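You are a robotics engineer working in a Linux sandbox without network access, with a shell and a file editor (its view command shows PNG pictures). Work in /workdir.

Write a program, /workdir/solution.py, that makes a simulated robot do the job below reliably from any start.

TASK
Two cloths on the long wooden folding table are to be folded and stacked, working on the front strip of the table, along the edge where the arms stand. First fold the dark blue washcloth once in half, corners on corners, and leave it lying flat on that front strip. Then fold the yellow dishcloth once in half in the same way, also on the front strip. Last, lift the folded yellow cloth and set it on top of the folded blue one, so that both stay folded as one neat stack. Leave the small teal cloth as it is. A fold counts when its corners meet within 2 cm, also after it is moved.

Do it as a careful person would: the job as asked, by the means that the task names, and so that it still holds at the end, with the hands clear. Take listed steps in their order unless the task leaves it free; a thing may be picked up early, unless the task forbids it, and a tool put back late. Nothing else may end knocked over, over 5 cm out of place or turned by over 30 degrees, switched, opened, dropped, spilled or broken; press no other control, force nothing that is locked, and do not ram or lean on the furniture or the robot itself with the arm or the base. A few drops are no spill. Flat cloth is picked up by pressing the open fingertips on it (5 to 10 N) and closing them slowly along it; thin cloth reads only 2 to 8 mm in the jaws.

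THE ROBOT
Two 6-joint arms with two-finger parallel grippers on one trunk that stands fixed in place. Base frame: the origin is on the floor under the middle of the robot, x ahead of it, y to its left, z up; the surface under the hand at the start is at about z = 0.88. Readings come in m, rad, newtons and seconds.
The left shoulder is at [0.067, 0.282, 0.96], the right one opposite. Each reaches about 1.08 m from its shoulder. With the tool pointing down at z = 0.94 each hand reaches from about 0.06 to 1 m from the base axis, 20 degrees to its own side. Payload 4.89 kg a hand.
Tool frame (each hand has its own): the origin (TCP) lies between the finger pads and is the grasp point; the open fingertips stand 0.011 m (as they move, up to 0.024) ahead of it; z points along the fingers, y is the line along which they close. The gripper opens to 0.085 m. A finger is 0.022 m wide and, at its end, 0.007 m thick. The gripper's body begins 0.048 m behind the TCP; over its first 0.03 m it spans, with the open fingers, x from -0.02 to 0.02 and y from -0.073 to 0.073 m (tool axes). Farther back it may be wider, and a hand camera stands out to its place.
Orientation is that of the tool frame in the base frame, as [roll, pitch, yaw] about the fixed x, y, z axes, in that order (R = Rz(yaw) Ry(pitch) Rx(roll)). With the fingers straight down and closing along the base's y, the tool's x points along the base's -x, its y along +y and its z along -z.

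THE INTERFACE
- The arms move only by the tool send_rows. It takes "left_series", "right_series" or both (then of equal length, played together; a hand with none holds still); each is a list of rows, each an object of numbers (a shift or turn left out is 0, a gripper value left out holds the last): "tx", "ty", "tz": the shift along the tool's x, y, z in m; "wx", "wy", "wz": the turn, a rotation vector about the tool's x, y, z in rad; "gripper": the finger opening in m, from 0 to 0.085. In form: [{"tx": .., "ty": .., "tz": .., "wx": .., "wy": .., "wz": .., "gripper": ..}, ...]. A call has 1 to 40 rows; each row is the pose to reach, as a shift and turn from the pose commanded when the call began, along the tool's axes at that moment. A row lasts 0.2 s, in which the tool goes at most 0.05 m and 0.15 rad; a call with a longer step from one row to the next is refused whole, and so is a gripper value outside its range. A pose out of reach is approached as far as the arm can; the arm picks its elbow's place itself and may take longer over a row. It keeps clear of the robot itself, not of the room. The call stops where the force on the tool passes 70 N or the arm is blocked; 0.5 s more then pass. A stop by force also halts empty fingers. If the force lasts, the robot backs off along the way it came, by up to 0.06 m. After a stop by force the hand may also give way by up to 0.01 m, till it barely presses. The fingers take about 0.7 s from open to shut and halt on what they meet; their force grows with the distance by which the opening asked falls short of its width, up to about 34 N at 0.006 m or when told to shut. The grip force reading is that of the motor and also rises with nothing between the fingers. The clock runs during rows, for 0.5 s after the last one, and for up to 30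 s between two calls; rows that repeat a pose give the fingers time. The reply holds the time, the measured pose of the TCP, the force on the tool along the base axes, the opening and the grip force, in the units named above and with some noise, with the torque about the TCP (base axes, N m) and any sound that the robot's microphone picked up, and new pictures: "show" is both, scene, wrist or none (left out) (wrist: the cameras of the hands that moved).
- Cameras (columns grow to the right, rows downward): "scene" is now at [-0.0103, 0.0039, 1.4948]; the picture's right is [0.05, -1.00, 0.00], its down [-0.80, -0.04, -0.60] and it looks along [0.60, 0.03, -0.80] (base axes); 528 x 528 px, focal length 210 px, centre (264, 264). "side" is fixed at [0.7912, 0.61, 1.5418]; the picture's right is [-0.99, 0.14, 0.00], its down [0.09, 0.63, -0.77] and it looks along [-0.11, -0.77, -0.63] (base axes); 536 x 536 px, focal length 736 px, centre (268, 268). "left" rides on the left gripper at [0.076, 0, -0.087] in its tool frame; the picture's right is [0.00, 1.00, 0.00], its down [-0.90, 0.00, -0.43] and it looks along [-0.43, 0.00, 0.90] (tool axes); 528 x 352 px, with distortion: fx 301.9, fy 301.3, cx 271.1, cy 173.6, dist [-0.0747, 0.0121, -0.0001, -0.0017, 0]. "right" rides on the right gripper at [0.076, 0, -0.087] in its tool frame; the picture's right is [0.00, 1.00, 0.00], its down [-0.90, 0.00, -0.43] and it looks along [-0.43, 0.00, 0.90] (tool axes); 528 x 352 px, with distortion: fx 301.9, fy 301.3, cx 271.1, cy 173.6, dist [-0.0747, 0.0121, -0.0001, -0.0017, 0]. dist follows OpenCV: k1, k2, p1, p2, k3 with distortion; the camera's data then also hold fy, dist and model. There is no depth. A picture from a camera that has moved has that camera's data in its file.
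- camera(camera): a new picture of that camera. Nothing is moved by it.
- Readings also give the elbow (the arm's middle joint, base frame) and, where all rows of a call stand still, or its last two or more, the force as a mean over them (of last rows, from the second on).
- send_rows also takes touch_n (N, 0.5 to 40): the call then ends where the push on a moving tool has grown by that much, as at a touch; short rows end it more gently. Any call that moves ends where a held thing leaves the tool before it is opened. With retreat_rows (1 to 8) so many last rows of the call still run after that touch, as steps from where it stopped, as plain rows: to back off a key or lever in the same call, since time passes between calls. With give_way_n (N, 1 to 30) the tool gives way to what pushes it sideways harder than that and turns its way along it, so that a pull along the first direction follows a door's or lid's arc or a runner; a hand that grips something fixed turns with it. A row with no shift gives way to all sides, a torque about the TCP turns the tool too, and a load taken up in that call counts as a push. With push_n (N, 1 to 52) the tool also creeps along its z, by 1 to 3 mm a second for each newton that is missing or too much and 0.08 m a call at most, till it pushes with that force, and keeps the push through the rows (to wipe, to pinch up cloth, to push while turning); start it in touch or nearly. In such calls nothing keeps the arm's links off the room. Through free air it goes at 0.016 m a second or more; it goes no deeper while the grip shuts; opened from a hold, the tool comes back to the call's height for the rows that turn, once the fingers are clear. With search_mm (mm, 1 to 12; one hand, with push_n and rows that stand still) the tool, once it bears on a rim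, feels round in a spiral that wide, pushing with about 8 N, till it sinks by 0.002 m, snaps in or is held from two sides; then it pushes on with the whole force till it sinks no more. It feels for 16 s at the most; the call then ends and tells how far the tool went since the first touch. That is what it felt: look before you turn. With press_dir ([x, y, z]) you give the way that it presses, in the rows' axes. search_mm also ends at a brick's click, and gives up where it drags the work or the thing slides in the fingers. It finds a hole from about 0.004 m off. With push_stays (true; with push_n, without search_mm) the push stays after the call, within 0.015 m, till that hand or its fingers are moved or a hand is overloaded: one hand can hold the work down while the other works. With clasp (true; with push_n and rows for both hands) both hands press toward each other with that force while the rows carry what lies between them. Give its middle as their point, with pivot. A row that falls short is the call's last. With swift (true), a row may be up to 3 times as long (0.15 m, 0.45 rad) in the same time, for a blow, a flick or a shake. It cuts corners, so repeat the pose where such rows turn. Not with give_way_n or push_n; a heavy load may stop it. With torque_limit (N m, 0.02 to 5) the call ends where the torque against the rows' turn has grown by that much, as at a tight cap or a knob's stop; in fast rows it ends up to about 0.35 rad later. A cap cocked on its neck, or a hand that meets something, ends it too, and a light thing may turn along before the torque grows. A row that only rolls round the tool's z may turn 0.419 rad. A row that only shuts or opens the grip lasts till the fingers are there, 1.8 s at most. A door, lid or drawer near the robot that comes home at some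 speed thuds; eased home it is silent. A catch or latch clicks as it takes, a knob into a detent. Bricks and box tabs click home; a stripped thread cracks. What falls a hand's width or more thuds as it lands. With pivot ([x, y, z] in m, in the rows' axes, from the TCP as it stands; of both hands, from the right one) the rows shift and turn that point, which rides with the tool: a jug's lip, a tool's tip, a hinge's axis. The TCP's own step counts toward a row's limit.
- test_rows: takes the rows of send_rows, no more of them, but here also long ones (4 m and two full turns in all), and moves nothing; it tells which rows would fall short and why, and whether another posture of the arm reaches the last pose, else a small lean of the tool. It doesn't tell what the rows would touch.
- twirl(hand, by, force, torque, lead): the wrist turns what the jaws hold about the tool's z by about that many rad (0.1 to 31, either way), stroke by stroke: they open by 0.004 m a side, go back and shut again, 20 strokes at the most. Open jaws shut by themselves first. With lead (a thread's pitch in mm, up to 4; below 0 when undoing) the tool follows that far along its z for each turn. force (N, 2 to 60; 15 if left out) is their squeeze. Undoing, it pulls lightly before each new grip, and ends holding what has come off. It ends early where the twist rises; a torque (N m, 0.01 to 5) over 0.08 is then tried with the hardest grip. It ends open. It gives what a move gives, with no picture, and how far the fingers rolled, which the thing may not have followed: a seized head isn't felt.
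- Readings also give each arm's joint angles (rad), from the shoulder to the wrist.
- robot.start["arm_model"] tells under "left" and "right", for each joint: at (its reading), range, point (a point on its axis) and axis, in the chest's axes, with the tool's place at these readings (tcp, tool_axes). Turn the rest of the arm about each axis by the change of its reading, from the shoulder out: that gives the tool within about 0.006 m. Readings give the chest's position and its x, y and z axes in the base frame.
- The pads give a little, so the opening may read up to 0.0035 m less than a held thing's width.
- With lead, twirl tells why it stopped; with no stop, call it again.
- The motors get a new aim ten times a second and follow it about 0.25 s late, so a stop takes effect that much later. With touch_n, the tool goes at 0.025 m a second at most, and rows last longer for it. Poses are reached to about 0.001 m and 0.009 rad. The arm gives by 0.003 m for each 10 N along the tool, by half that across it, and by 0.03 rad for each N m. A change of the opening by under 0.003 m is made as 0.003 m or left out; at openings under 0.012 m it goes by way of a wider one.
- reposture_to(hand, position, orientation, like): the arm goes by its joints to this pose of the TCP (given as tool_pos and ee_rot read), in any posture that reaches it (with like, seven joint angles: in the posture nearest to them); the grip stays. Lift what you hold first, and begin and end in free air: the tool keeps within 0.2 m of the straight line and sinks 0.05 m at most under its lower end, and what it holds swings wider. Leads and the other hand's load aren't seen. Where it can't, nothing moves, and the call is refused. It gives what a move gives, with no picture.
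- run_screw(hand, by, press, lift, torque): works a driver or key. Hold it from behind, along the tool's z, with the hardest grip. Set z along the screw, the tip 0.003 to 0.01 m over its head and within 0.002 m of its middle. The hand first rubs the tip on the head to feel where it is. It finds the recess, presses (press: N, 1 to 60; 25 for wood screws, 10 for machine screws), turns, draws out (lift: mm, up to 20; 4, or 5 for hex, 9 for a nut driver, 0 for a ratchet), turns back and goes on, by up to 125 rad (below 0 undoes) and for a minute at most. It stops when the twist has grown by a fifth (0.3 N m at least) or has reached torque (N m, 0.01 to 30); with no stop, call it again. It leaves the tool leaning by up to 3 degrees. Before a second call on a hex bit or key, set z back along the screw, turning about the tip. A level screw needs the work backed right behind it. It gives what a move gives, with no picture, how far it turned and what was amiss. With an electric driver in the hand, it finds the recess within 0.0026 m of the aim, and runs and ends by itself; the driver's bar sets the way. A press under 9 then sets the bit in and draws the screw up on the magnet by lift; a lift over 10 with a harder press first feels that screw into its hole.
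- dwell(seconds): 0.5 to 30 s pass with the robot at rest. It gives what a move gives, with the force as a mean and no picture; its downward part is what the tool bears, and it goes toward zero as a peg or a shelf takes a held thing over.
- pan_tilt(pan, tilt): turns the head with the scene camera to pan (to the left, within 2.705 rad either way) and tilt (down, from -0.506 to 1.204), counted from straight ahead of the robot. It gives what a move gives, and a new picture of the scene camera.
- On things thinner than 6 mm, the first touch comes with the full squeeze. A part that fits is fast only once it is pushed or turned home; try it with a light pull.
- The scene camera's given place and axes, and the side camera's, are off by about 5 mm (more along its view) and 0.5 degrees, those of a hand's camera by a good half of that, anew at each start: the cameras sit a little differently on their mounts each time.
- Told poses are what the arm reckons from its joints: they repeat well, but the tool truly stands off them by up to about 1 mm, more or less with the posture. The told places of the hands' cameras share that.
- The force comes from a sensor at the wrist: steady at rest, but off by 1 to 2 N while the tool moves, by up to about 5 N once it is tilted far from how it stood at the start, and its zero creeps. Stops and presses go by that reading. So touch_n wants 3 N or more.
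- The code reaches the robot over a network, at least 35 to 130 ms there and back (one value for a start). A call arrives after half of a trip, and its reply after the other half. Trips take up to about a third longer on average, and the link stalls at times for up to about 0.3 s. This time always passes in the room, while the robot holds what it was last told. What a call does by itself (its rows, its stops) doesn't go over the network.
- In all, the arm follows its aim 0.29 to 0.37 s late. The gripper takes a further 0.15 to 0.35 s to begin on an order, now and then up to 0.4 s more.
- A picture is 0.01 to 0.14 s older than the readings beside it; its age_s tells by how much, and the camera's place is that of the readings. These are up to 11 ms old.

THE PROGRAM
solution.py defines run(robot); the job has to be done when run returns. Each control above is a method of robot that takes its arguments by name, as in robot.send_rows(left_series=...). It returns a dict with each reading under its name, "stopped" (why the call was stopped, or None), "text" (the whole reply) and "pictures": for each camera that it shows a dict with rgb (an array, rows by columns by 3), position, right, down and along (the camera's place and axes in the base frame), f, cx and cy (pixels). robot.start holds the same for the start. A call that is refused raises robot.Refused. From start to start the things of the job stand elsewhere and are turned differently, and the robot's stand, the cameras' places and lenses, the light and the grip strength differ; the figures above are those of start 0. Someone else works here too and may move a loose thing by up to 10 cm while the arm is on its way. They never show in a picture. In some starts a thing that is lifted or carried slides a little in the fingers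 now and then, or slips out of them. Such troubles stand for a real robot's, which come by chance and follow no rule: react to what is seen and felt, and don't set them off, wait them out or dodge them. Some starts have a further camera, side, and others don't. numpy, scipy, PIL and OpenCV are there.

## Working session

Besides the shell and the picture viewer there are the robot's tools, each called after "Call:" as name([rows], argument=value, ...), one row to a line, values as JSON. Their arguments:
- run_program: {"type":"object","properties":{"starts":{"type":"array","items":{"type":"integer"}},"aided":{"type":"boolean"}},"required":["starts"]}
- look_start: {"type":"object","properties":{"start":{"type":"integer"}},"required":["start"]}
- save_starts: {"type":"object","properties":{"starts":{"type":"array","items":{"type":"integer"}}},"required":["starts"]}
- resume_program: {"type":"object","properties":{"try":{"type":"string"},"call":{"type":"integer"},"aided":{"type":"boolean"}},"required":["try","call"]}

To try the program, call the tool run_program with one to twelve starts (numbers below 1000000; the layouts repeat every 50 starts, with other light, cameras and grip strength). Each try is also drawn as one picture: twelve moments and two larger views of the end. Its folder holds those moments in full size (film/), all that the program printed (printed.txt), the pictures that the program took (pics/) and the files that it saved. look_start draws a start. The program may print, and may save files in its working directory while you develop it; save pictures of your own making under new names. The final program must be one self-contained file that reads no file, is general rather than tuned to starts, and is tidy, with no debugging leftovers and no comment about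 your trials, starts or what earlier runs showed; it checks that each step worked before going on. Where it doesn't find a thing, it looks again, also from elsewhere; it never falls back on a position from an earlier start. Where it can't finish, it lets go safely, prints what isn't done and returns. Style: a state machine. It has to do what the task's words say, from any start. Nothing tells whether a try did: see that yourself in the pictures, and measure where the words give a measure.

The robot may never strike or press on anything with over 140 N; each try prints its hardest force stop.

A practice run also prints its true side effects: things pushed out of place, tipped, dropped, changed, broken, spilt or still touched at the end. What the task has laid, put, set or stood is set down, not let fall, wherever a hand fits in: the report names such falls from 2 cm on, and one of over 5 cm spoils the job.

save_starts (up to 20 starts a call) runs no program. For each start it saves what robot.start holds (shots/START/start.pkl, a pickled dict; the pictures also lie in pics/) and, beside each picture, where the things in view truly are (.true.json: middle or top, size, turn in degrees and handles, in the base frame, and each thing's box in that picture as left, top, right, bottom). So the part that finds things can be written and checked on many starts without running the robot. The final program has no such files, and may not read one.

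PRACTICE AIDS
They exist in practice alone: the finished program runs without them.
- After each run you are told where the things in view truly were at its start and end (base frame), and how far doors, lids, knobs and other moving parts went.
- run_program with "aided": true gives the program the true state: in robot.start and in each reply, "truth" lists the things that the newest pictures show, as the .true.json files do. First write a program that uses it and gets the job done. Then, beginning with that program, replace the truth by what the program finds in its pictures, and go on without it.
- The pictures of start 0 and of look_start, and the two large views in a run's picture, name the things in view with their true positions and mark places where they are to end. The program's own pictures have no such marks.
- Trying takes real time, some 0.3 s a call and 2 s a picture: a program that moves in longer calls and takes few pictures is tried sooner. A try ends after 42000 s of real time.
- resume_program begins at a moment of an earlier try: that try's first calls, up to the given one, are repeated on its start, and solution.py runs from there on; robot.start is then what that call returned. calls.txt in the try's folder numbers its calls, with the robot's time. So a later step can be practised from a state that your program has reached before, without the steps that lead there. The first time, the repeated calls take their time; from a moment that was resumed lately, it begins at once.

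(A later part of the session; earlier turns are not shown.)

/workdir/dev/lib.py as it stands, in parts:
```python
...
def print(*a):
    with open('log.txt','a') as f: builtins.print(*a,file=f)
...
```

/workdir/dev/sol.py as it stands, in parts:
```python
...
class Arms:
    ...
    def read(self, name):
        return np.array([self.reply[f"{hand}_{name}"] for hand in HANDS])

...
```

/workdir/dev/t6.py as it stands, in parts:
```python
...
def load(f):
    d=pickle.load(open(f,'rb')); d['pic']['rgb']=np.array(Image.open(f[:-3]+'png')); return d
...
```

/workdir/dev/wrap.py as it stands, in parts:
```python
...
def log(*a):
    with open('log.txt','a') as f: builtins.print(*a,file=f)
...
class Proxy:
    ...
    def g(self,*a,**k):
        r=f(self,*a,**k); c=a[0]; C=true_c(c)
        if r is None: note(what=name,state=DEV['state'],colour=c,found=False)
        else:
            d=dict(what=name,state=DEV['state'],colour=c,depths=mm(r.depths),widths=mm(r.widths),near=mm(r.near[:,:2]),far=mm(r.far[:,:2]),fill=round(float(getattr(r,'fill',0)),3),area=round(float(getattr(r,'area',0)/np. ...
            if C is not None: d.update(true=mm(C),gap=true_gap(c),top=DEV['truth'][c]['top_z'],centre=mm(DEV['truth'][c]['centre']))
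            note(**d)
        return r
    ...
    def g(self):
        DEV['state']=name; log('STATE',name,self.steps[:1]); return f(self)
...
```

Call:
run_program(starts=[15,16,17,18,19,66,67,68,69,56], aided=true)

```text
start 15: the program ran to its end; ended at 119 s after 82 calls; force stops 0; side effects: none; picture: runs/014_start15/film.png
truly, at the start (base frame, m): blue washcloth middle [0.628, 0.038, 0.883], its own corners [[0.521, 0.135, 0.883], [0.529, -0.063, 0.883], [0.728, -0.055, 0.884], [0.72, 0.142, 0.884]], 100% lying open; folding table front top [0.595, 0.04, 0.88], turned -90.0 degrees; yellow dishcloth middle [0.628, -0.262, 0.881], its own corners [[0.534, -0.168, 0.881], [0.521, -0.336, 0.881], [0.717, -0.352, 0.883], [0.731, -0.185, 0.881]], 100% lying open; stain brush middle [0.632, 0.24, 0.897], turned -80.0 degrees; kitchen scale tare button middle [0.764, -0.385, 0.899], slid to -0.0 (shut 0.0, open 0.002); sponge middle [0.632, 0.37, 0.896]; kitchen scale middle [0.85, -0.33, 0.889], turned -90.0 degrees; dosing cup middle [0.742, 0.41, 0.91], turned -90.0 degrees; sock drawer middle [0.697, -0.18, 0.75], slid to -0.0 (shut 0.0, open 0.336); brass door key middle [0.885, 0.245, 0.881], turned -70.0 degrees; stain kit drawer middle [0.697, 0.26, 0.75], slid to 0.0 (shut 0.0, open 0.336)
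truly, at the end (base frame, m): blue washcloth middle [0.575, 0.036, 0.886], its own corners [[0.526, 0.135, 0.883], [0.531, -0.063, 0.883], [0.53, -0.06, 0.895], [0.529, 0.136, 0.891]], 54% lying open; folding table front top [0.595, 0.04, 0.88], turned -90.0 degrees; yellow dishcloth middle [0.576, 0.034, 0.897], its own corners [[0.529, 0.114, 0.894], [0.544, -0.053, 0.893], [0.542, -0.046, 0.9], [0.544, 0.12, 0.902]], 41% lying open; stain brush middle [0.632, 0.24, 0.897], turned -80.0 degrees; sponge middle [0.632, 0.37, 0.896]; dosing cup middle [0.742, 0.41, 0.91], turned -90.0 degrees; kitchen scale tare button middle [0.764, -0.385, 0.899], slid to -0.0 (shut 0.0, open 0.002); kitchen scale middle [0.85, -0.33, 0.889], turned -90.0 degrees; stain kit drawer middle [0.697, 0.26, 0.75], slid to 0.0 (shut 0.0, open 0.336); sock drawer middle [0.697, -0.18, 0.75], slid to -0.0 (shut 0.0, open 0.336); brass door key middle [0.885, 0.245, 0.881], turned -70.0 degrees
truly, parts that move: kitchen scale tare button slides from 0 (shut) to 2 (open) mm: -0 at the start, -0 to -0 on the way, -0 at the end; sock drawer slides from 0 (shut) to 336 (open) mm: -0 at the start, -0 to -0 on the way, -0 at the end; stain kit drawer slides from 0 (shut) to 336 (open) mm: 0 at the start, 0 to 0 on the way, 0 at the end; clothes peg leg turns from 0 (shut) to 22 (open) degrees: -0 at the start, -0 to -0 on the way, -0 at the end; clothes peg leg turns from 0 (shut) to 22 (open) degrees: -0 at the start, -0 to -0 on the way, -0 at the end; clothes peg leg turns from 0 (shut) to 22 (open) degrees: -0 at the start, -0 to -0 on the way, -0 at the end; spare pacs drawer slides from 0 (shut) to 336 (open) mm: 0 at the start, 0 to 0 on the way, 0 at the end; clothes peg leg turns from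 0 (shut) to 22 (open) degrees: -0 at the start, -0 to -0 on the way, -0 at the end
Not done: stack (the blue cloth is not to be seen).

start 16: the program ran to its end; ended at 111 s after 78 calls; force stops 0; side effects: none; picture: runs/014_start16/film.png
truly, at the start (base frame, m): blue washcloth middle [0.628, 0.038, 0.883], its own corners [[0.521, 0.135, 0.883], [0.529, -0.063, 0.883], [0.728, -0.055, 0.884], [0.72, 0.142, 0.884]], 100% lying open; folding table front top [0.595, 0.04, 0.88], turned -90.0 degrees; yellow dishcloth middle [0.628, -0.262, 0.881], its own corners [[0.534, -0.168, 0.881], [0.521, -0.336, 0.881], [0.717, -0.352, 0.883], [0.731, -0.185, 0.881]], 100% lying open; stain brush middle [0.63, 0.24, 0.897], turned -80.0 degrees; sponge middle [0.63, 0.37, 0.896]; dosing cup middle [0.74, 0.41, 0.91], turned -90.0 degrees; kitchen scale tare button middle [0.764, -0.385, 0.899], slid to -0.0 (shut 0.0, open 0.002); sock drawer middle [0.697, -0.18, 0.75], slid to -0.0 (shut 0.0, open 0.336); brass door key middle [0.885, 0.245, 0.881], turned -70.0 degrees; kitchen scale middle [0.85, -0.33, 0.889], turned -90.0 degrees; stain kit drawer middle [0.697, 0.26, 0.75], slid to 0.0 (shut 0.0, open 0.336)
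truly, at the end (base frame, m): blue washcloth middle [0.573, 0.037, 0.886], its own corners [[0.524, 0.135, 0.883], [0.531, -0.062, 0.883], [0.526, -0.059, 0.89], [0.525, 0.136, 0.892]], 53% lying open; folding table front top [0.595, 0.04, 0.88], turned -90.0 degrees; yellow dishcloth middle [0.565, 0.036, 0.895], its own corners [[0.508, 0.115, 0.887], [0.522, -0.052, 0.898], [0.536, -0.042, 0.904], [0.533, 0.122, 0.904]], 50% lying open; stain brush middle [0.63, 0.24, 0.897], turned -80.0 degrees; sponge middle [0.63, 0.37, 0.896]; dosing cup middle [0.74, 0.41, 0.91], turned -90.0 degrees; kitchen scale tare button middle [0.764, -0.385, 0.899], slid to -0.0 (shut 0.0, open 0.002); kitchen scale middle [0.85, -0.33, 0.889], turned -90.0 degrees; stain kit drawer middle [0.697, 0.26, 0.75], slid to 0.0 (shut 0.0, open 0.336); sock drawer middle [0.697, -0.18, 0.75], slid to -0.0 (shut 0.0, open 0.336); brass door key middle [0.885, 0.245, 0.881], turned -70.0 degrees
truly, parts that move: kitchen scale tare button slides from 0 (shut) to 2 (open) mm: -0 at the start, -0 to -0 on the way, -0 at the end; sock drawer slides from 0 (shut) to 336 (open) mm: -0 at the start, -0 to -0 on the way, -0 at the end; stain kit drawer slides from 0 (shut) to 336 (open) mm: 0 at the start, 0 to 0 on the way, 0 at the end; clothes peg leg turns from 0 (shut) to 22 (open) degrees: -0 at the start, -0 to -0 on the way, -0 at the end; clothes peg leg turns from 0 (shut) to 22 (open) degrees: -0 at the start, -0 to -0 on the way, -0 at the end; clothes peg leg turns from 0 (shut) to 22 (open) degrees: -0 at the start, -0 to -0 on the way, -0 at the end; spare pacs drawer slides from 0 (shut) to 336 (open) mm: 0 at the start, 0 to 0 on the way, 0 at the end; clothes peg leg turns from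 0 (shut) to 22 (open) degrees: -0 at the start, -0 to -0 on the way, -0 at the end

start 17: the program ran to its end; ended at 114 s after 78 calls; force stops 0; side effects: none; picture: runs/014_start17/film.png
truly, at the start (base frame, m): blue washcloth middle [0.528, 0.038, 0.883], its own corners [[0.421, 0.135, 0.883], [0.429, -0.063, 0.883], [0.628, -0.055, 0.884], [0.62, 0.142, 0.884]], 100% lying open; folding table front top [0.495, 0.04, 0.88], turned -90.0 degrees; yellow dishcloth middle [0.528, -0.262, 0.881], its own corners [[0.434, -0.168, 0.881], [0.421, -0.336, 0.881], [0.617, -0.352, 0.883], [0.631, -0.185, 0.881]], 100% lying open; kitchen scale tare button middle [0.664, -0.385, 0.899], slid to -0.0 (shut 0.0, open 0.002); kitchen scale middle [0.75, -0.33, 0.889], turned -90.0 degrees; sock drawer middle [0.597, -0.18, 0.75], slid to -0.0 (shut 0.0, open 0.336); stain brush middle [0.67, 0.279, 0.897], turned -80.0 degrees; clothes peg leg middle [0.933, -0.233, 0.889], turned to -0.0 degrees (shut 0.0, open 22.0); clothes peg middle [0.935, -0.256, 0.889], turned 0.0 degrees; clothes peg middle [0.935, -0.222, 0.889], turned 0.0 degrees; clothes peg leg middle [0.933, -0.267, 0.889], turned to -0.0 degrees (shut 0.0, open 22.0); clothes peg leg middle [0.933, -0.199, 0.889], turned to -0.0 degrees (shut 0.0, open 22.0); peg tray middle [0.935, -0.245, 0.892], turned -90.0 degrees; clothes peg middle [0.935, -0.29, 0.889], turned 0.0 degrees; clothes peg middle [0.935, -0.188, 0.889], turned 0.0 degrees; clothes peg leg middle [0.933, -0.301, 0.889], turned to -0.0 degrees (shut 0.0, open 22.0)
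truly, at the end (base frame, m): blue washcloth middle [0.473, 0.036, 0.886], its own corners [[0.421, 0.134, 0.883], [0.43, -0.063, 0.883], [0.429, -0.06, 0.894], [0.424, 0.135, 0.891]], 53% lying open; folding table front top [0.495, 0.04, 0.88], turned -90.0 degrees; yellow dishcloth middle [0.471, 0.038, 0.895], its own corners [[0.435, 0.13, 0.895], [0.419, -0.037, 0.894], [0.442, -0.046, 0.903], [0.436, 0.119, 0.904]], 47% lying open; stain brush middle [0.67, 0.279, 0.897], turned -80.0 degrees; kitchen scale tare button middle [0.664, -0.385, 0.899], slid to -0.0 (shut 0.0, open 0.002); sponge middle [0.67, 0.409, 0.896]; kitchen scale middle [0.75, -0.33, 0.889], turned -90.0 degrees; brass door key middle [0.785, 0.245, 0.881], turned -70.0 degrees; stain kit drawer middle [0.597, 0.26, 0.75], slid to 0.0 (shut 0.0, open 0.336); sock drawer middle [0.597, -0.18, 0.75], slid to -0.0 (shut 0.0, open 0.336); dosing cup middle [0.78, 0.449, 0.91], turned -90.0 degrees
truly, parts that move: kitchen scale tare button slides from 0 (shut) to 2 (open) mm: -0 at the start, -0 to -0 on the way, -0 at the end; sock drawer slides from 0 (shut) to 336 (open) mm: -0 at the start, -0 to -0 on the way, -0 at the end; clothes peg leg turns from 0 (shut) to 22 (open) degrees: -0 at the start, -0 to -0 on the way, -0 at the end; clothes peg leg turns from 0 (shut) to 22 (open) degrees: -0 at the start, -0 to -0 on the way, -0 at the end; clothes peg leg turns from 0 (shut) to 22 (open) degrees: -0 at the start, -0 to -0 on the way, -0 at the end; clothes peg leg turns from 0 (shut) to 22 (open) degrees: -0 at the start, -0 to -0 on the way, -0 at the end; stain kit drawer slides from 0 (shut) to 336 (open) mm: 0 at the start, 0 to 0 on the way, 0 at the end; spare pacs drawer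 slides from 0 (shut) to 336 (open) mm: 0 at the start, 0 to 0 on the way, 0 at the end

start 18: the program ran to its end; ended at 113 s after 77 calls; force stops 0; side effects: none; picture: runs/014_start18/film.png
truly, at the start (base frame, m): blue washcloth middle [0.578, -0.012, 0.883], its own corners [[0.471, 0.085, 0.883], [0.479, -0.113, 0.883], [0.678, -0.105, 0.884], [0.67, 0.092, 0.884]], 100% lying open; folding table front top [0.545, -0.01, 0.88], turned -90.0 degrees; yellow dishcloth middle [0.578, -0.312, 0.881], its own corners [[0.484, -0.218, 0.881], [0.471, -0.386, 0.881], [0.667, -0.402, 0.883], [0.681, -0.235, 0.881]], 100% lying open; stain brush middle [0.72, 0.225, 0.897], turned -80.0 degrees; kitchen scale tare button middle [0.714, -0.435, 0.899], slid to -0.0 (shut 0.0, open 0.002); sponge middle [0.72, 0.355, 0.896]; kitchen scale middle [0.8, -0.38, 0.889], turned -90.0 degrees; brass door key middle [0.835, 0.195, 0.881], turned -70.0 degrees; stain kit drawer middle [0.647, 0.21, 0.75], slid to 0.0 (shut 0.0, open 0.336); sock drawer middle [0.647, -0.23, 0.75], slid to -0.0 (shut 0.0, open 0.336); dosing cup middle [0.83, 0.395, 0.91], turned -90.0 degrees
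truly, at the end (base frame, m): blue washcloth middle [0.522, -0.013, 0.886], its own corners [[0.474, 0.085, 0.883], [0.483, -0.112, 0.883], [0.475, -0.109, 0.895], [0.473, 0.087, 0.895]], 55% lying open; folding table front top [0.545, -0.01, 0.88], turned -90.0 degrees; yellow dishcloth middle [0.523, -0.013, 0.896], its own corners [[0.481, 0.069, 0.893], [0.491, -0.098, 0.893], [0.487, -0.094, 0.901], [0.486, 0.071, 0.903]], 44% lying open; stain brush middle [0.72, 0.225, 0.897], turned -80.0 degrees; sponge middle [0.72, 0.355, 0.896]; kitchen scale tare button middle [0.714, -0.435, 0.899], slid to -0.0 (shut 0.0, open 0.002); brass door key middle [0.835, 0.195, 0.881], turned -70.0 degrees; kitchen scale middle [0.8, -0.38, 0.889], turned -90.0 degrees; stain kit drawer middle [0.647, 0.21, 0.75], slid to 0.0 (shut 0.0, open 0.336); sock drawer middle [0.647, -0.23, 0.75], slid to -0.0 (shut 0.0, open 0.336); dosing cup middle [0.83, 0.395, 0.91], turned -90.0 degrees; teal baby washcloth middle [0.749, 0.527, 0.883], its own corners [[0.677, 0.599, 0.884], [0.679, 0.461, 0.883], [0.816, 0.458, 0.885], [0.815, 0.596, 0.883]], 100% lying open
truly, parts that move: kitchen scale tare button slides from 0 (shut) to 2 (open) mm: -0 at the start, -0 to -0 on the way, -0 at the end; stain kit drawer slides from 0 (shut) to 336 (open) mm: 0 at the start, 0 to 0 on the way, 0 at the end; sock drawer slides from 0 (shut) to 336 (open) mm: -0 at the start, -0 to -0 on the way, -0 at the end; clothes peg leg turns from 0 (shut) to 22 (open) degrees: -0 at the start, -0 to -0 on the way, -0 at the end; clothes peg leg turns from 0 (shut) to 22 (open) degrees: -0 at the start, -0 to -0 on the way, -0 at the end; spare pacs drawer slides from 0 (shut) to 336 (open) mm: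 0 at the start, 0 to 0 on the way, 0 at the end; clothes peg leg turns from 0 (shut) to 22 (open) degrees: -0 at the start, -0 to -0 on the way, -0 at the end; clothes peg leg turns from 0 (shut) to 22 (open) degrees: -0 at the start, -0 to -0 on the way, -0 at the end

start 19: the program ran to its end; ended at 112 s after 78 calls; force stops 0; side effects: none; picture: runs/014_start19/film.png
truly, at the start (base frame, m): blue washcloth middle [0.578, 0.038, 0.883], its own corners [[0.471, 0.135, 0.883], [0.479, -0.063, 0.883], [0.678, -0.055, 0.884], [0.67, 0.142, 0.884]], 100% lying open; folding table front top [0.545, 0.04, 0.88], turned -90.0 degrees; yellow dishcloth middle [0.578, -0.262, 0.881], its own corners [[0.484, -0.168, 0.881], [0.471, -0.336, 0.881], [0.667, -0.352, 0.883], [0.681, -0.185, 0.881]], 100% lying open; kitchen scale tare button middle [0.714, -0.385, 0.899], slid to -0.0 (shut 0.0, open 0.002); kitchen scale middle [0.8, -0.33, 0.889], turned -90.0 degrees; stain brush middle [0.72, 0.276, 0.897], turned -80.0 degrees; sock drawer middle [0.647, -0.18, 0.75], slid to -0.0 (shut 0.0, open 0.336); sponge middle [0.72, 0.406, 0.896]; brass door key middle [0.835, 0.245, 0.881], turned -70.0 degrees; stain kit drawer middle [0.647, 0.26, 0.75], slid to 0.0 (shut 0.0, open 0.336); clothes peg leg middle [0.983, -0.233, 0.889], turned to -0.0 degrees (shut 0.0, open 22.0); clothes peg middle [0.985, -0.256, 0.889], turned 0.0 degrees; clothes peg middle [0.985, -0.222, 0.889], turned 0.0 degrees; clothes peg leg middle [0.983, -0.267, 0.889], turned to -0.0 degrees (shut 0.0, open 22.0); clothes peg leg middle [0.983, -0.199, 0.889], turned to -0.0 degrees (shut 0.0, open 22.0); clothes peg middle [0.985, -0.29, 0.889], turned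 0.0 degrees
truly, at the end (base frame, m): blue washcloth middle [0.524, 0.037, 0.886], its own corners [[0.476, 0.136, 0.883], [0.483, -0.062, 0.883], [0.479, -0.061, 0.893], [0.473, 0.134, 0.888]], 54% lying open; folding table front top [0.545, 0.04, 0.88], turned -90.0 degrees; yellow dishcloth middle [0.519, 0.035, 0.895], its own corners [[0.459, 0.108, 0.888], [0.488, -0.057, 0.894], [0.489, -0.043, 0.903], [0.487, 0.121, 0.905]], 47% lying open; stain brush middle [0.72, 0.276, 0.897], turned -80.0 degrees; kitchen scale tare button middle [0.714, -0.385, 0.899], slid to -0.0 (shut 0.0, open 0.002); sponge middle [0.72, 0.406, 0.896]; kitchen scale middle [0.8, -0.33, 0.889], turned -90.0 degrees; brass door key middle [0.835, 0.245, 0.881], turned -70.0 degrees; sock drawer middle [0.647, -0.18, 0.75], slid to -0.0 (shut 0.0, open 0.336); stain kit drawer middle [0.647, 0.26, 0.75], slid to 0.0 (shut 0.0, open 0.336); dosing cup middle [0.83, 0.446, 0.91], turned -90.0 degrees
truly, parts that move: kitchen scale tare button slides from 0 (shut) to 2 (open) mm: -0 at the start, -0 to -0 on the way, -0 at the end; sock drawer slides from 0 (shut) to 336 (open) mm: -0 at the start, -0 to -0 on the way, -0 at the end; stain kit drawer slides from 0 (shut) to 336 (open) mm: 0 at the start, 0 to 0 on the way, 0 at the end; clothes peg leg turns from 0 (shut) to 22 (open) degrees: -0 at the start, -0 to -0 on the way, -0 at the end; clothes peg leg turns from 0 (shut) to 22 (open) degrees: -0 at the start, -0 to -0 on the way, -0 at the end; clothes peg leg turns from 0 (shut) to 22 (open) degrees: -0 at the start, -0 to -0 on the way, -0 at the end; clothes peg leg turns from 0 (shut) to 22 (open) degrees: -0 at the start, -0 to -0 on the way, -0 at the end; spare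 pacs drawer slides from 0 (shut) to 336 (open) mm: 0 at the start, 0 to 0 on the way, 0 at the end

start 66: the program ran to its end; ended at 117 s after 77 calls; force stops 0; side effects: none; picture: runs/014_start66/film.png
truly, at the start (base frame, m): blue washcloth middle [0.628, 0.038, 0.883], its own corners [[0.521, 0.135, 0.883], [0.529, -0.063, 0.883], [0.728, -0.055, 0.884], [0.72, 0.142, 0.884]], 100% lying open; folding table front top [0.595, 0.04, 0.88], turned -90.0 degrees; yellow dishcloth middle [0.628, -0.262, 0.881], its own corners [[0.534, -0.168, 0.881], [0.521, -0.336, 0.881], [0.717, -0.352, 0.883], [0.731, -0.185, 0.881]], 100% lying open; stain brush middle [0.63, 0.24, 0.897], turned -80.0 degrees; sponge middle [0.63, 0.37, 0.896]; sock drawer middle [0.697, -0.18, 0.75], slid to -0.0 (shut 0.0, open 0.336); dosing cup middle [0.74, 0.41, 0.91], turned -90.0 degrees; kitchen scale middle [0.85, -0.33, 0.889], turned -90.0 degrees; brass door key middle [0.885, 0.245, 0.881], turned -70.0 degrees; stain kit drawer middle [0.697, 0.26, 0.75], slid to 0.0 (shut 0.0, open 0.336)
truly, at the end (base frame, m): blue washcloth middle [0.572, 0.037, 0.886], its own corners [[0.524, 0.136, 0.883], [0.532, -0.062, 0.883], [0.525, -0.06, 0.893], [0.522, 0.137, 0.895]], 55% lying open; folding table front top [0.595, 0.04, 0.88], turned -90.0 degrees; yellow dishcloth middle [0.573, 0.037, 0.896], its own corners [[0.53, 0.119, 0.893], [0.54, -0.048, 0.894], [0.537, -0.043, 0.9], [0.534, 0.122, 0.902]], 44% lying open; stain brush middle [0.63, 0.24, 0.897], turned -80.0 degrees; sponge middle [0.63, 0.37, 0.896]; dosing cup middle [0.74, 0.41, 0.91], turned -90.0 degrees; kitchen scale middle [0.85, -0.33, 0.889], turned -90.0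 degrees; sock drawer middle [0.697, -0.18, 0.75], slid to -0.0 (shut 0.0, open 0.336); stain kit drawer middle [0.697, 0.26, 0.75], slid to 0.0 (shut 0.0, open 0.336); brass door key middle [0.885, 0.245, 0.881], turned -70.0 degrees
truly, parts that move: sock drawer slides from 0 (shut) to 336 (open) mm: -0 at the start, -0 to -0 on the way, -0 at the end; stain kit drawer slides from 0 (shut) to 336 (open) mm: 0 at the start, 0 to 0 on the way, 0 at the end; clothes peg leg turns from 0 (shut) to 22 (open) degrees: -0 at the start, -0 to -0 on the way, -0 at the end; clothes peg leg turns from 0 (shut) to 22 (open) degrees: -0 at the start, -0 to -0 on the way, -0 at the end; clothes peg leg turns from 0 (shut) to 22 (open) degrees: -0 at the start, -0 to -0 on the way, -0 at the end; spare pacs drawer slides from 0 (shut) to 336 (open) mm: 0 at the start, 0 to 0 on the way, 0 at the end; kitchen scale tare button slides from 0 (shut) to 2 (open) mm: -0 at the start, -0 to -0 on the way, -0 at the end

start 67: the program ran to its end; ended at 114 s after 78 calls; force stops 0; side effects: none; picture: runs/014_start67/film.png
truly, at the start (base frame, m): blue washcloth middle [0.528, 0.038, 0.883], its own corners [[0.421, 0.135, 0.883], [0.429, -0.063, 0.883], [0.628, -0.055, 0.884], [0.62, 0.142, 0.884]], 100% lying open; folding table front top [0.495, 0.04, 0.88], turned -90.0 degrees; yellow dishcloth middle [0.528, -0.262, 0.881], its own corners [[0.434, -0.168, 0.881], [0.421, -0.336, 0.881], [0.617, -0.352, 0.883], [0.631, -0.185, 0.881]], 100% lying open; kitchen scale tare button middle [0.664, -0.385, 0.899], slid to -0.0 (shut 0.0, open 0.002); kitchen scale middle [0.75, -0.33, 0.889], turned -90.0 degrees; stain brush middle [0.67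, 0.279, 0.897], turned -80.0 degrees; sponge middle [0.67, 0.409, 0.896]; clothes peg leg middle [0.933, -0.267, 0.889], turned to -0.0 degrees (shut 0.0, open 22.0); clothes peg middle [0.935, -0.256, 0.889], turned 0.0 degrees; clothes peg middle [0.935, -0.29, 0.889], turned 0.0 degrees; clothes peg leg middle [0.933, -0.233, 0.889], turned to -0.0 degrees (shut 0.0, open 22.0); clothes peg leg middle [0.933, -0.301, 0.889], turned to -0.0 degrees (shut 0.0, open 22.0); clothes peg middle [0.935, -0.222, 0.889], turned 0.0 degrees; peg tray middle [0.935, -0.245, 0.892], turned -90.0 degrees; brass door key middle [0.785, 0.245, 0.881], turned -70.0 degrees; clothes peg leg middle [0.933, -0.199, 0.889], turned to -0.0 degrees (shut 0.0, open 22.0)
truly, at the end (base frame, m): blue washcloth middle [0.474, 0.034, 0.886], its own corners [[0.425, 0.134, 0.883], [0.429, -0.063, 0.883], [0.429, -0.062, 0.894], [0.426, 0.134, 0.89]], 54% lying open; folding table front top [0.495, 0.04, 0.88], turned -90.0 degrees; yellow dishcloth middle [0.473, 0.034, 0.896], its own corners [[0.431, 0.119, 0.895], [0.438, -0.048, 0.892], [0.438, -0.046, 0.905], [0.435, 0.118, 0.905]], 45% lying open; stain brush middle [0.67, 0.279, 0.897], turned -80.0 degrees; kitchen scale tare button middle [0.664, -0.385, 0.899], slid to -0.0 (shut 0.0, open 0.002); sponge middle [0.67, 0.409, 0.896]; kitchen scale middle [0.75, -0.33, 0.889], turned -90.0 degrees; brass door key middle [0.785, 0.245, 0.881], turned -70.0 degrees; stain kit drawer middle [0.597, 0.26, 0.75], slid to 0.0 (shut 0.0, open 0.336); sock drawer middle [0.597, -0.18, 0.75], slid to -0.0 (shut 0.0, open 0.336); dosing cup middle [0.78, 0.449, 0.91], turned -90.0 degrees
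truly, parts that move: kitchen scale tare button slides from 0 (shut) to 2 (open) mm: -0 at the start, -0 to -0 on the way, -0 at the end; clothes peg leg turns from 0 (shut) to 22 (open) degrees: -0 at the start, -0 to -0 on the way, -0 at the end; clothes peg leg turns from 0 (shut) to 22 (open) degrees: -0 at the start, -0 to -0 on the way, -0 at the end; clothes peg leg turns from 0 (shut) to 22 (open) degrees: -0 at the start, -0 to -0 on the way, -0 at the end; clothes peg leg turns from 0 (shut) to 22 (open) degrees: -0 at the start, -0 to -0 on the way, -0 at the end; stain kit drawer slides from 0 (shut) to 336 (open) mm: 0 at the start, 0 to 0 on the way, 0 at the end; sock drawer slides from 0 (shut) to 336 (open) mm: -0 at the start, -0 to -0 on the way, -0 at the end; clothes peg leg turns from 0 (shut) to 22 (open) degrees: -0 at the start, -0 to -0 on the way, -0 at the end

start 68: the program ran to its end; ended at 117 s after 78 calls; force stops 0; side effects: none; picture: runs/014_start68/film.png
truly, at the start (base frame, m): blue washcloth middle [0.578, -0.012, 0.883], its own corners [[0.471, 0.085, 0.883], [0.479, -0.113, 0.883], [0.678, -0.105, 0.884], [0.67, 0.092, 0.884]], 100% lying open; folding table front top [0.545, -0.01, 0.88], turned -90.0 degrees; yellow dishcloth middle [0.578, -0.312, 0.881], its own corners [[0.484, -0.218, 0.881], [0.471, -0.386, 0.881], [0.667, -0.402, 0.883], [0.681, -0.235, 0.881]], 100% lying open; stain brush middle [0.72, 0.225, 0.897], turned -80.0 degrees; sponge middle [0.72, 0.355, 0.896]; brass door key middle [0.835, 0.195, 0.881], turned -70.0 degrees; kitchen scale tare button middle [0.714, -0.435, 0.899], slid to -0.0 (shut 0.0, open 0.002); dosing cup middle [0.83, 0.395, 0.91], turned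 -90.0 degrees; sock drawer middle [0.647, -0.23, 0.75], slid to -0.0 (shut 0.0, open 0.336); stain kit drawer middle [0.647, 0.21, 0.75], slid to 0.0 (shut 0.0, open 0.336); kitchen scale middle [0.8, -0.38, 0.889], turned -90.0 degrees; teal baby washcloth middle [0.749, 0.527, 0.883], its own corners [[0.677, 0.599, 0.884], [0.679, 0.461, 0.883], [0.816, 0.458, 0.885], [0.815, 0.596, 0.883]], 100% lying open
truly, at the end (base frame, m): blue washcloth middle [0.523, -0.013, 0.886], its own corners [[0.475, 0.086, 0.883], [0.481, -0.111, 0.883], [0.477, -0.111, 0.894], [0.473, 0.086, 0.894]], 55% lying open; folding table front top [0.545, -0.01, 0.88], turned -90.0 degrees; yellow dishcloth middle [0.522, -0.012, 0.897], its own corners [[0.482, 0.073, 0.893], [0.488, -0.095, 0.893], [0.487, -0.093, 0.902], [0.485, 0.071, 0.903]], 44% lying open; stain brush middle [0.72, 0.225, 0.897], turned -80.0 degrees; sponge middle [0.72, 0.355, 0.896]; kitchen scale tare button middle [0.714, -0.435, 0.899], slid to -0.0 (shut 0.0, open 0.002); brass door key middle [0.835, 0.195, 0.881], turned -70.0 degrees; kitchen scale middle [0.8, -0.38, 0.889], turned -90.0 degrees; sock drawer middle [0.647, -0.23, 0.75], slid to -0.0 (shut 0.0, open 0.336); stain kit drawer middle [0.647, 0.21, 0.75], slid to 0.0 (shut 0.0, open 0.336); dosing cup middle [0.83, 0.395, 0.91], turned -90.0 degrees; teal baby washcloth middle [0.749, 0.527, 0.883], its own corners [[0.677, 0.599, 0.884], [0.679, 0.461, 0.883], [0.816, 0.458, 0.885], [0.815, 0.596, 0.883]], 100% lying open
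truly, parts that move: kitchen scale tare button slides from 0 (shut) to 2 (open) mm: -0 at the start, -0 to -0 on the way, -0 at the end; sock drawer slides from 0 (shut) to 336 (open) mm: -0 at the start, -0 to -0 on the way, -0 at the end; stain kit drawer slides from 0 (shut) to 336 (open) mm: 0 at the start, 0 to 0 on the way, 0 at the end; clothes peg leg turns from 0 (shut) to 22 (open) degrees: -0 at the start, -0 to -0 on the way, -0 at the end; clothes peg leg turns from 0 (shut) to 22 (open) degrees: -0 at the start, -0 to -0 on the way, -0 at the end; clothes peg leg turns from 0 (shut) to 22 (open) degrees: -0 at the start, -0 to -0 on the way, -0 at the end; spare pacs drawer slides from 0 (shut) to 336 (open) mm: 0 at the start, 0 to 0 on the way, 0 at the end; clothes peg leg turns from 0 (shut) to 22 (open) degrees: -0 at the start, -0 to -0 on the way, -0 at the end

start 69: the program ran to its end; ended at 111 s after 78 calls; force stops 0; side effects: none; picture: runs/014_start69/film.png
truly, at the start (base frame, m): blue washcloth middle [0.578, 0.038, 0.883], its own corners [[0.471, 0.135, 0.883], [0.479, -0.063, 0.883], [0.678, -0.055, 0.884], [0.67, 0.142, 0.884]], 100% lying open; folding table front top [0.545, 0.04, 0.88], turned -90.0 degrees; yellow dishcloth middle [0.578, -0.262, 0.881], its own corners [[0.484, -0.168, 0.881], [0.471, -0.336, 0.881], [0.667, -0.352, 0.883], [0.681, -0.185, 0.881]], 100% lying open; kitchen scale tare button middle [0.714, -0.385, 0.899], slid to -0.0 (shut 0.0, open 0.002); kitchen scale middle [0.8, -0.33, 0.889], turned -90.0 degrees; stain brush middle [0.72, 0.276, 0.897], turned -80.0 degrees; sock drawer middle [0.647, -0.18, 0.75], slid to -0.0 (shut 0.0, open 0.336); sponge middle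 [0.72, 0.406, 0.896]; brass door key middle [0.835, 0.245, 0.881], turned -70.0 degrees; stain kit drawer middle [0.647, 0.26, 0.75], slid to 0.0 (shut 0.0, open 0.336); clothes peg leg middle [0.983, -0.233, 0.889], turned to -0.0 degrees (shut 0.0, open 22.0); clothes peg middle [0.985, -0.256, 0.889], turned 0.0 degrees; clothes peg middle [0.985, -0.222, 0.889], turned 0.0 degrees; clothes peg leg middle [0.983, -0.267, 0.889], turned to -0.0 degrees (shut 0.0, open 22.0); clothes peg leg middle [0.983, -0.199, 0.889], turned to -0.0 degrees (shut 0.0, open 22.0); clothes peg middle [0.985, -0.29, 0.889], turned 0.0 degrees
truly, at the end (base frame, m): blue washcloth middle [0.523, 0.037, 0.886], its own corners [[0.474, 0.135, 0.883], [0.483, -0.062, 0.883], [0.477, -0.059, 0.894], [0.473, 0.136, 0.895]], 55% lying open; folding table front top [0.545, 0.04, 0.88], turned -90.0 degrees; yellow dishcloth middle [0.522, 0.038, 0.895], its own corners [[0.479, 0.123, 0.894], [0.484, -0.045, 0.894], [0.481, -0.043, 0.901], [0.483, 0.122, 0.904]], 45% lying open; stain brush middle [0.72, 0.276, 0.897], turned -80.0 degrees; kitchen scale tare button middle [0.714, -0.385, 0.899], slid to -0.0 (shut 0.0, open 0.002); sponge middle [0.72, 0.406, 0.896]; kitchen scale middle [0.8, -0.33, 0.889], turned -90.0 degrees; brass door key middle [0.835, 0.245, 0.881], turned -70.0 degrees; stain kit drawer middle [0.647, 0.26, 0.75], slid to 0.0 (shut 0.0, open 0.336); sock drawer middle [0.647, -0.18, 0.75], slid to -0.0 (shut 0.0, open 0.336); dosing cup middle [0.83, 0.446, 0.91], turned -90.0 degrees
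truly, parts that move: kitchen scale tare button slides from 0 (shut) to 2 (open) mm: -0 at the start, -0 to -0 on the way, -0 at the end; sock drawer slides from 0 (shut) to 336 (open) mm: -0 at the start, -0 to -0 on the way, -0 at the end; stain kit drawer slides from 0 (shut) to 336 (open) mm: 0 at the start, 0 to 0 on the way, 0 at the end; clothes peg leg turns from 0 (shut) to 22 (open) degrees: -0 at the start, -0 to -0 on the way, -0 at the end; clothes peg leg turns from 0 (shut) to 22 (open) degrees: -0 at the start, -0 to -0 on the way, -0 at the end; clothes peg leg turns from 0 (shut) to 22 (open) degrees: -0 at the start, -0 to -0 on the way, -0 at the end; clothes peg leg turns from 0 (shut) to 22 (open) degrees: -0 at the start, -0 to -0 on the way, -0 at the end; spare pacs drawer slides from 0 (shut) to 336 (open) mm: 0 at the start, 0 to 0 on the way, 0 at the end

start 56: the program ran to its end; ended at 114 s after 77 calls; force stops 0; side effects: none; picture: runs/014_start56/film.png
truly, at the start (base frame, m): blue washcloth middle [0.578, 0.038, 0.883], its own corners [[0.471, 0.135, 0.883], [0.479, -0.063, 0.883], [0.678, -0.055, 0.884], [0.67, 0.142, 0.884]], 100% lying open; folding table front top [0.545, 0.04, 0.88], turned -90.0 degrees; yellow dishcloth middle [0.578, -0.262, 0.881], its own corners [[0.484, -0.168, 0.881], [0.471, -0.336, 0.881], [0.667, -0.352, 0.883], [0.681, -0.185, 0.881]], 100% lying open; stain brush middle [0.609, 0.24, 0.897], turned -80.0 degrees; sponge middle [0.609, 0.37, 0.896]; dosing cup middle [0.719, 0.41, 0.91], turned -90.0 degrees; kitchen scale tare button middle [0.714, -0.385, 0.899], slid to -0.0 (shut 0.0, open 0.002); brass door key middle [0.835, 0.245, 0.881], turned -70.0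 degrees; sock drawer middle [0.647, -0.18, 0.75], slid to -0.0 (shut 0.0, open 0.336); kitchen scale middle [0.8, -0.33, 0.889], turned -90.0 degrees; stain kit drawer middle [0.647, 0.26, 0.75], slid to 0.0 (shut 0.0, open 0.336); teal baby washcloth middle [0.749, 0.577, 0.883], its own corners [[0.677, 0.649, 0.884], [0.679, 0.511, 0.883], [0.816, 0.508, 0.885], [0.815, 0.646, 0.883]], 100% lying open
truly, at the end (base frame, m): blue washcloth middle [0.524, 0.035, 0.886], its own corners [[0.473, 0.135, 0.883], [0.479, -0.063, 0.883], [0.482, -0.062, 0.894], [0.478, 0.134, 0.891]], 54% lying open; folding table front top [0.545, 0.04, 0.88], turned -90.0 degrees; yellow dishcloth middle [0.526, 0.035, 0.896], its own corners [[0.484, 0.118, 0.893], [0.492, -0.049, 0.893], [0.483, -0.046, 0.899], [0.485, 0.119, 0.904]], 45% lying open; stain brush middle [0.609, 0.24, 0.897], turned -80.0 degrees; sponge middle [0.609, 0.37, 0.896]; kitchen scale tare button middle [0.714, -0.385, 0.899], slid to -0.0 (shut 0.0, open 0.002); dosing cup middle [0.719, 0.41, 0.91], turned -90.0 degrees; kitchen scale middle [0.8, -0.33, 0.889], turned -90.0 degrees; brass door key middle [0.835, 0.245, 0.881], turned -70.0 degrees; stain kit drawer middle [0.647, 0.26, 0.75], slid to 0.0 (shut 0.0, open 0.336); sock drawer middle [0.647, -0.18, 0.75], slid to -0.0 (shut 0.0, open 0.336)
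truly, parts that move: kitchen scale tare button slides from 0 (shut) to 2 (open) mm: -0 at the start, -0 to -0 on the way, -0 at the end; sock drawer slides from 0 (shut) to 336 (open) mm: -0 at the start, -0 to -0 on the way, -0 at the end; stain kit drawer slides from 0 (shut) to 336 (open) mm: 0 at the start, 0 to 0 on the way, 0 at the end; clothes peg leg turns from 0 (shut) to 22 (open) degrees: -0 at the start, -0 to -0 on the way, -0 at the end; clothes peg leg turns from 0 (shut) to 22 (open) degrees: -0 at the start, -0 to -0 on the way, -0 at the end; clothes peg leg turns from 0 (shut) to 22 (open) degrees: -0 at the start, -0 to -0 on the way, -0 at the end; spare pacs drawer slides from 0 (shut) to 336 (open) mm: 0 at the start, 0 to 0 on the way, 0 at the end; hand crank washer lid turns from 0 (shut) to 105 (open) degrees: -0 at the start, -0 to -0 on the way, -0 at the end
```

```bash
cd /workdir/dev && cat > rep2.py <<'E'
import sys,glob,pickle,re,numpy as np
rows=[]
for d in sorted(glob.glob(f'/workdir/runs/{sys.argv[1]}*')):
    R=pickle.load(open(d+'/rec.pkl','rb')); v={k:x for k,x in R[0].items() if k not in('what','id')}
    f=[r for r in R if r.get('what')=='look_at' and r['colour']=='yellow' and r['state']=='inspect' and 'depths' in r and max(r['depths'])<150]
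    s=[r for r in R if r.get('state')=='check_stack' and 'depths' in r]
    b=[r for r in R if r.get('what')=='look_at' and r['colour']=='blue' and 'gap' in r]
    p=[r for r in R if r.get('what')=='pinched']
    L=open(d+'/log.txt').read(); st=L.split('STATE stack')[-1]; g=re.findall(r'g=(-?[\d.]+) gf=\S+ \|.*g=(-?[\d.]+)',st)
    n=lambda G:np.linalg.norm(G,axis=1).round().astype(int).tolist()
    o=f"{list(v.values())} {d.split('start')[-1]:>3} blue {n(b[-1]['gap']) if b else ''}"
    if f and 'gap' in f[0]: o+=f" fold {f[0]['gap']}"
    if p: M=np.array(p[-1]['moved']); o+=f" pinch bot {M[[0,1],0].tolist()} top {M[[3,2],0].tolist()} jaws {p[-1]['jaws']}"
    if g: o+=f" >{g[0][0]}/{g[0][1]}"
    if s and 'gap' in s[-1]: o+=f" stack {s[-1]['gap']} {n(s[-1]['gap'])} D{s[-1]['depths']} top {s[-1]['top']}"
    rows.append((o+' '+open(d+'/printed.txt').read().strip()[:60]).replace(', ',','))
print('\n'.join(sorted(rows)))
E
python3 rep2.py 014
```

```text
[0.028,-0.04]  16 blue [9,10] fold [[6,1,11],[2,3,10]] pinch bot [2,2] top [2,0] jaws [6.4,7.2] >6.4/6.4 stack [[25,7,17],[14,10,6]] [31,18] D[97,92] top 0.91 
[0.028,-0.04]  17 blue [9,13] fold [[-2,0,9],[-1,4,8]] pinch bot [4,3] top [6,2] jaws [3.6,3.9] >3.6/2.1 stack [[1,-11,9],[23,-9,9]] [14,26] D[77,92] top 0.91 
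[0.028,-0.04]  19 blue [7,12] fold [[6,1,10],[2,4,10]] pinch bot [4,3] top [4,1] jaws [2.4,6.1] >2.4/2.7 stack [[28,13,17],[1,14,9]] [35,17] D[91,78] top 0.913 
[0.028,-0.04]  67 blue [7,12] fold [[4,1,11],[-1,4,8]] pinch bot [3,2] top [2,2] jaws [5.9,5.9] >5.9/5.9 stack [[4,-1,10],[0,2,13]] [11,13] D[74,82] top 0.911 
[0.028,-0.04]  69 blue [13,14] fold [[5,2,11],[-8,6,8]] pinch bot [4,2] top [4,2] jaws [2.4,6.0] >2.4/2.7 stack [[4,-1,10],[-3,2,7]] [11,8] D[70,85] top 0.912 
[0.035,0.0]  15 blue [9,13] fold [[10,3,9],[1,5,8]] pinch bot [2,6] top [1,6] jaws [6.0,3.1] >6.0/3.1 stack [[15,6,8],[-2,7,7]] [18,10] D[75,73] top 0.916 Not done: stack (the blue cloth is not to be seen).
[0.035,0.0]  18 blue [12,15] fold [[1,1,9],[-3,5,8]] pinch bot [2,3] top [2,1] jaws [5.3,4.0] >3.3/3.5 stack [[5,2,10],[-4,4,8]] [11,10] D[75,77] top 0.915 
[0.035,0.0]  56 blue [9,12] fold [[-1,1,10],[-9,4,7]] pinch bot [1,2] top [1,2] jaws [6.7,3.1] >6.5/2.9 stack [[1,1,11],[-9,3,6]] [11,11] D[77,79] top 0.915 
[0.035,0.0]  66 blue [13,14] fold [[2,2,10],[-1,5,7]] pinch bot [2,7] top [2,7] jaws [4.8,4.1] >4.8/3.6 stack [[4,3,9],[-3,5,6]] [10,8] D[76,75] top 0.914 
[0.035,0.0]  68 blue [12,13] fold [[-1,-1,9],[-1,3,9]] pinch bot [4,4] top [4,3] jaws [3.9,4.5] >3.6/4.5 stack [[3,-2,10],[-1,2,9]] [11,9] D[73,74] top 0.916 
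```

```bash
cd /workdir/dev
python3 - <<'E'
from PIL import Image
import glob
fs=[]
for s in (15,18,68):
    d=f'/workdir/runs/014_start{s}'
    f=sorted(glob.glob(d+'/v*_check_stack.png'))
    a=Image.open(f[0]).crop((160,50,400,290)).resize((360,360),Image.LANCZOS); b=Image.open(f[1]).crop((140,50,380,290)).resize((360,360),Image.LANCZOS)
    fs+= [a,b]
W=Image.new('RGB',(1080,720))
for i,m in enumerate(fs): W.paste(m,(i//2*360,i%2*360))
W.save('/tmp/m.png')
print(Image.open('/workdir/runs/014_start18/film.png').size, Image.open(sorted(glob.glob('/workdir/runs/014_start18/film/*'))[-1]).size)
E
ls ../runs/014_start18/pics | tail -5
```

```text
(1280, 1000) (640, 400)
084_right.png
091_left.json
091_left.png
092_right.json
092_right.png
```

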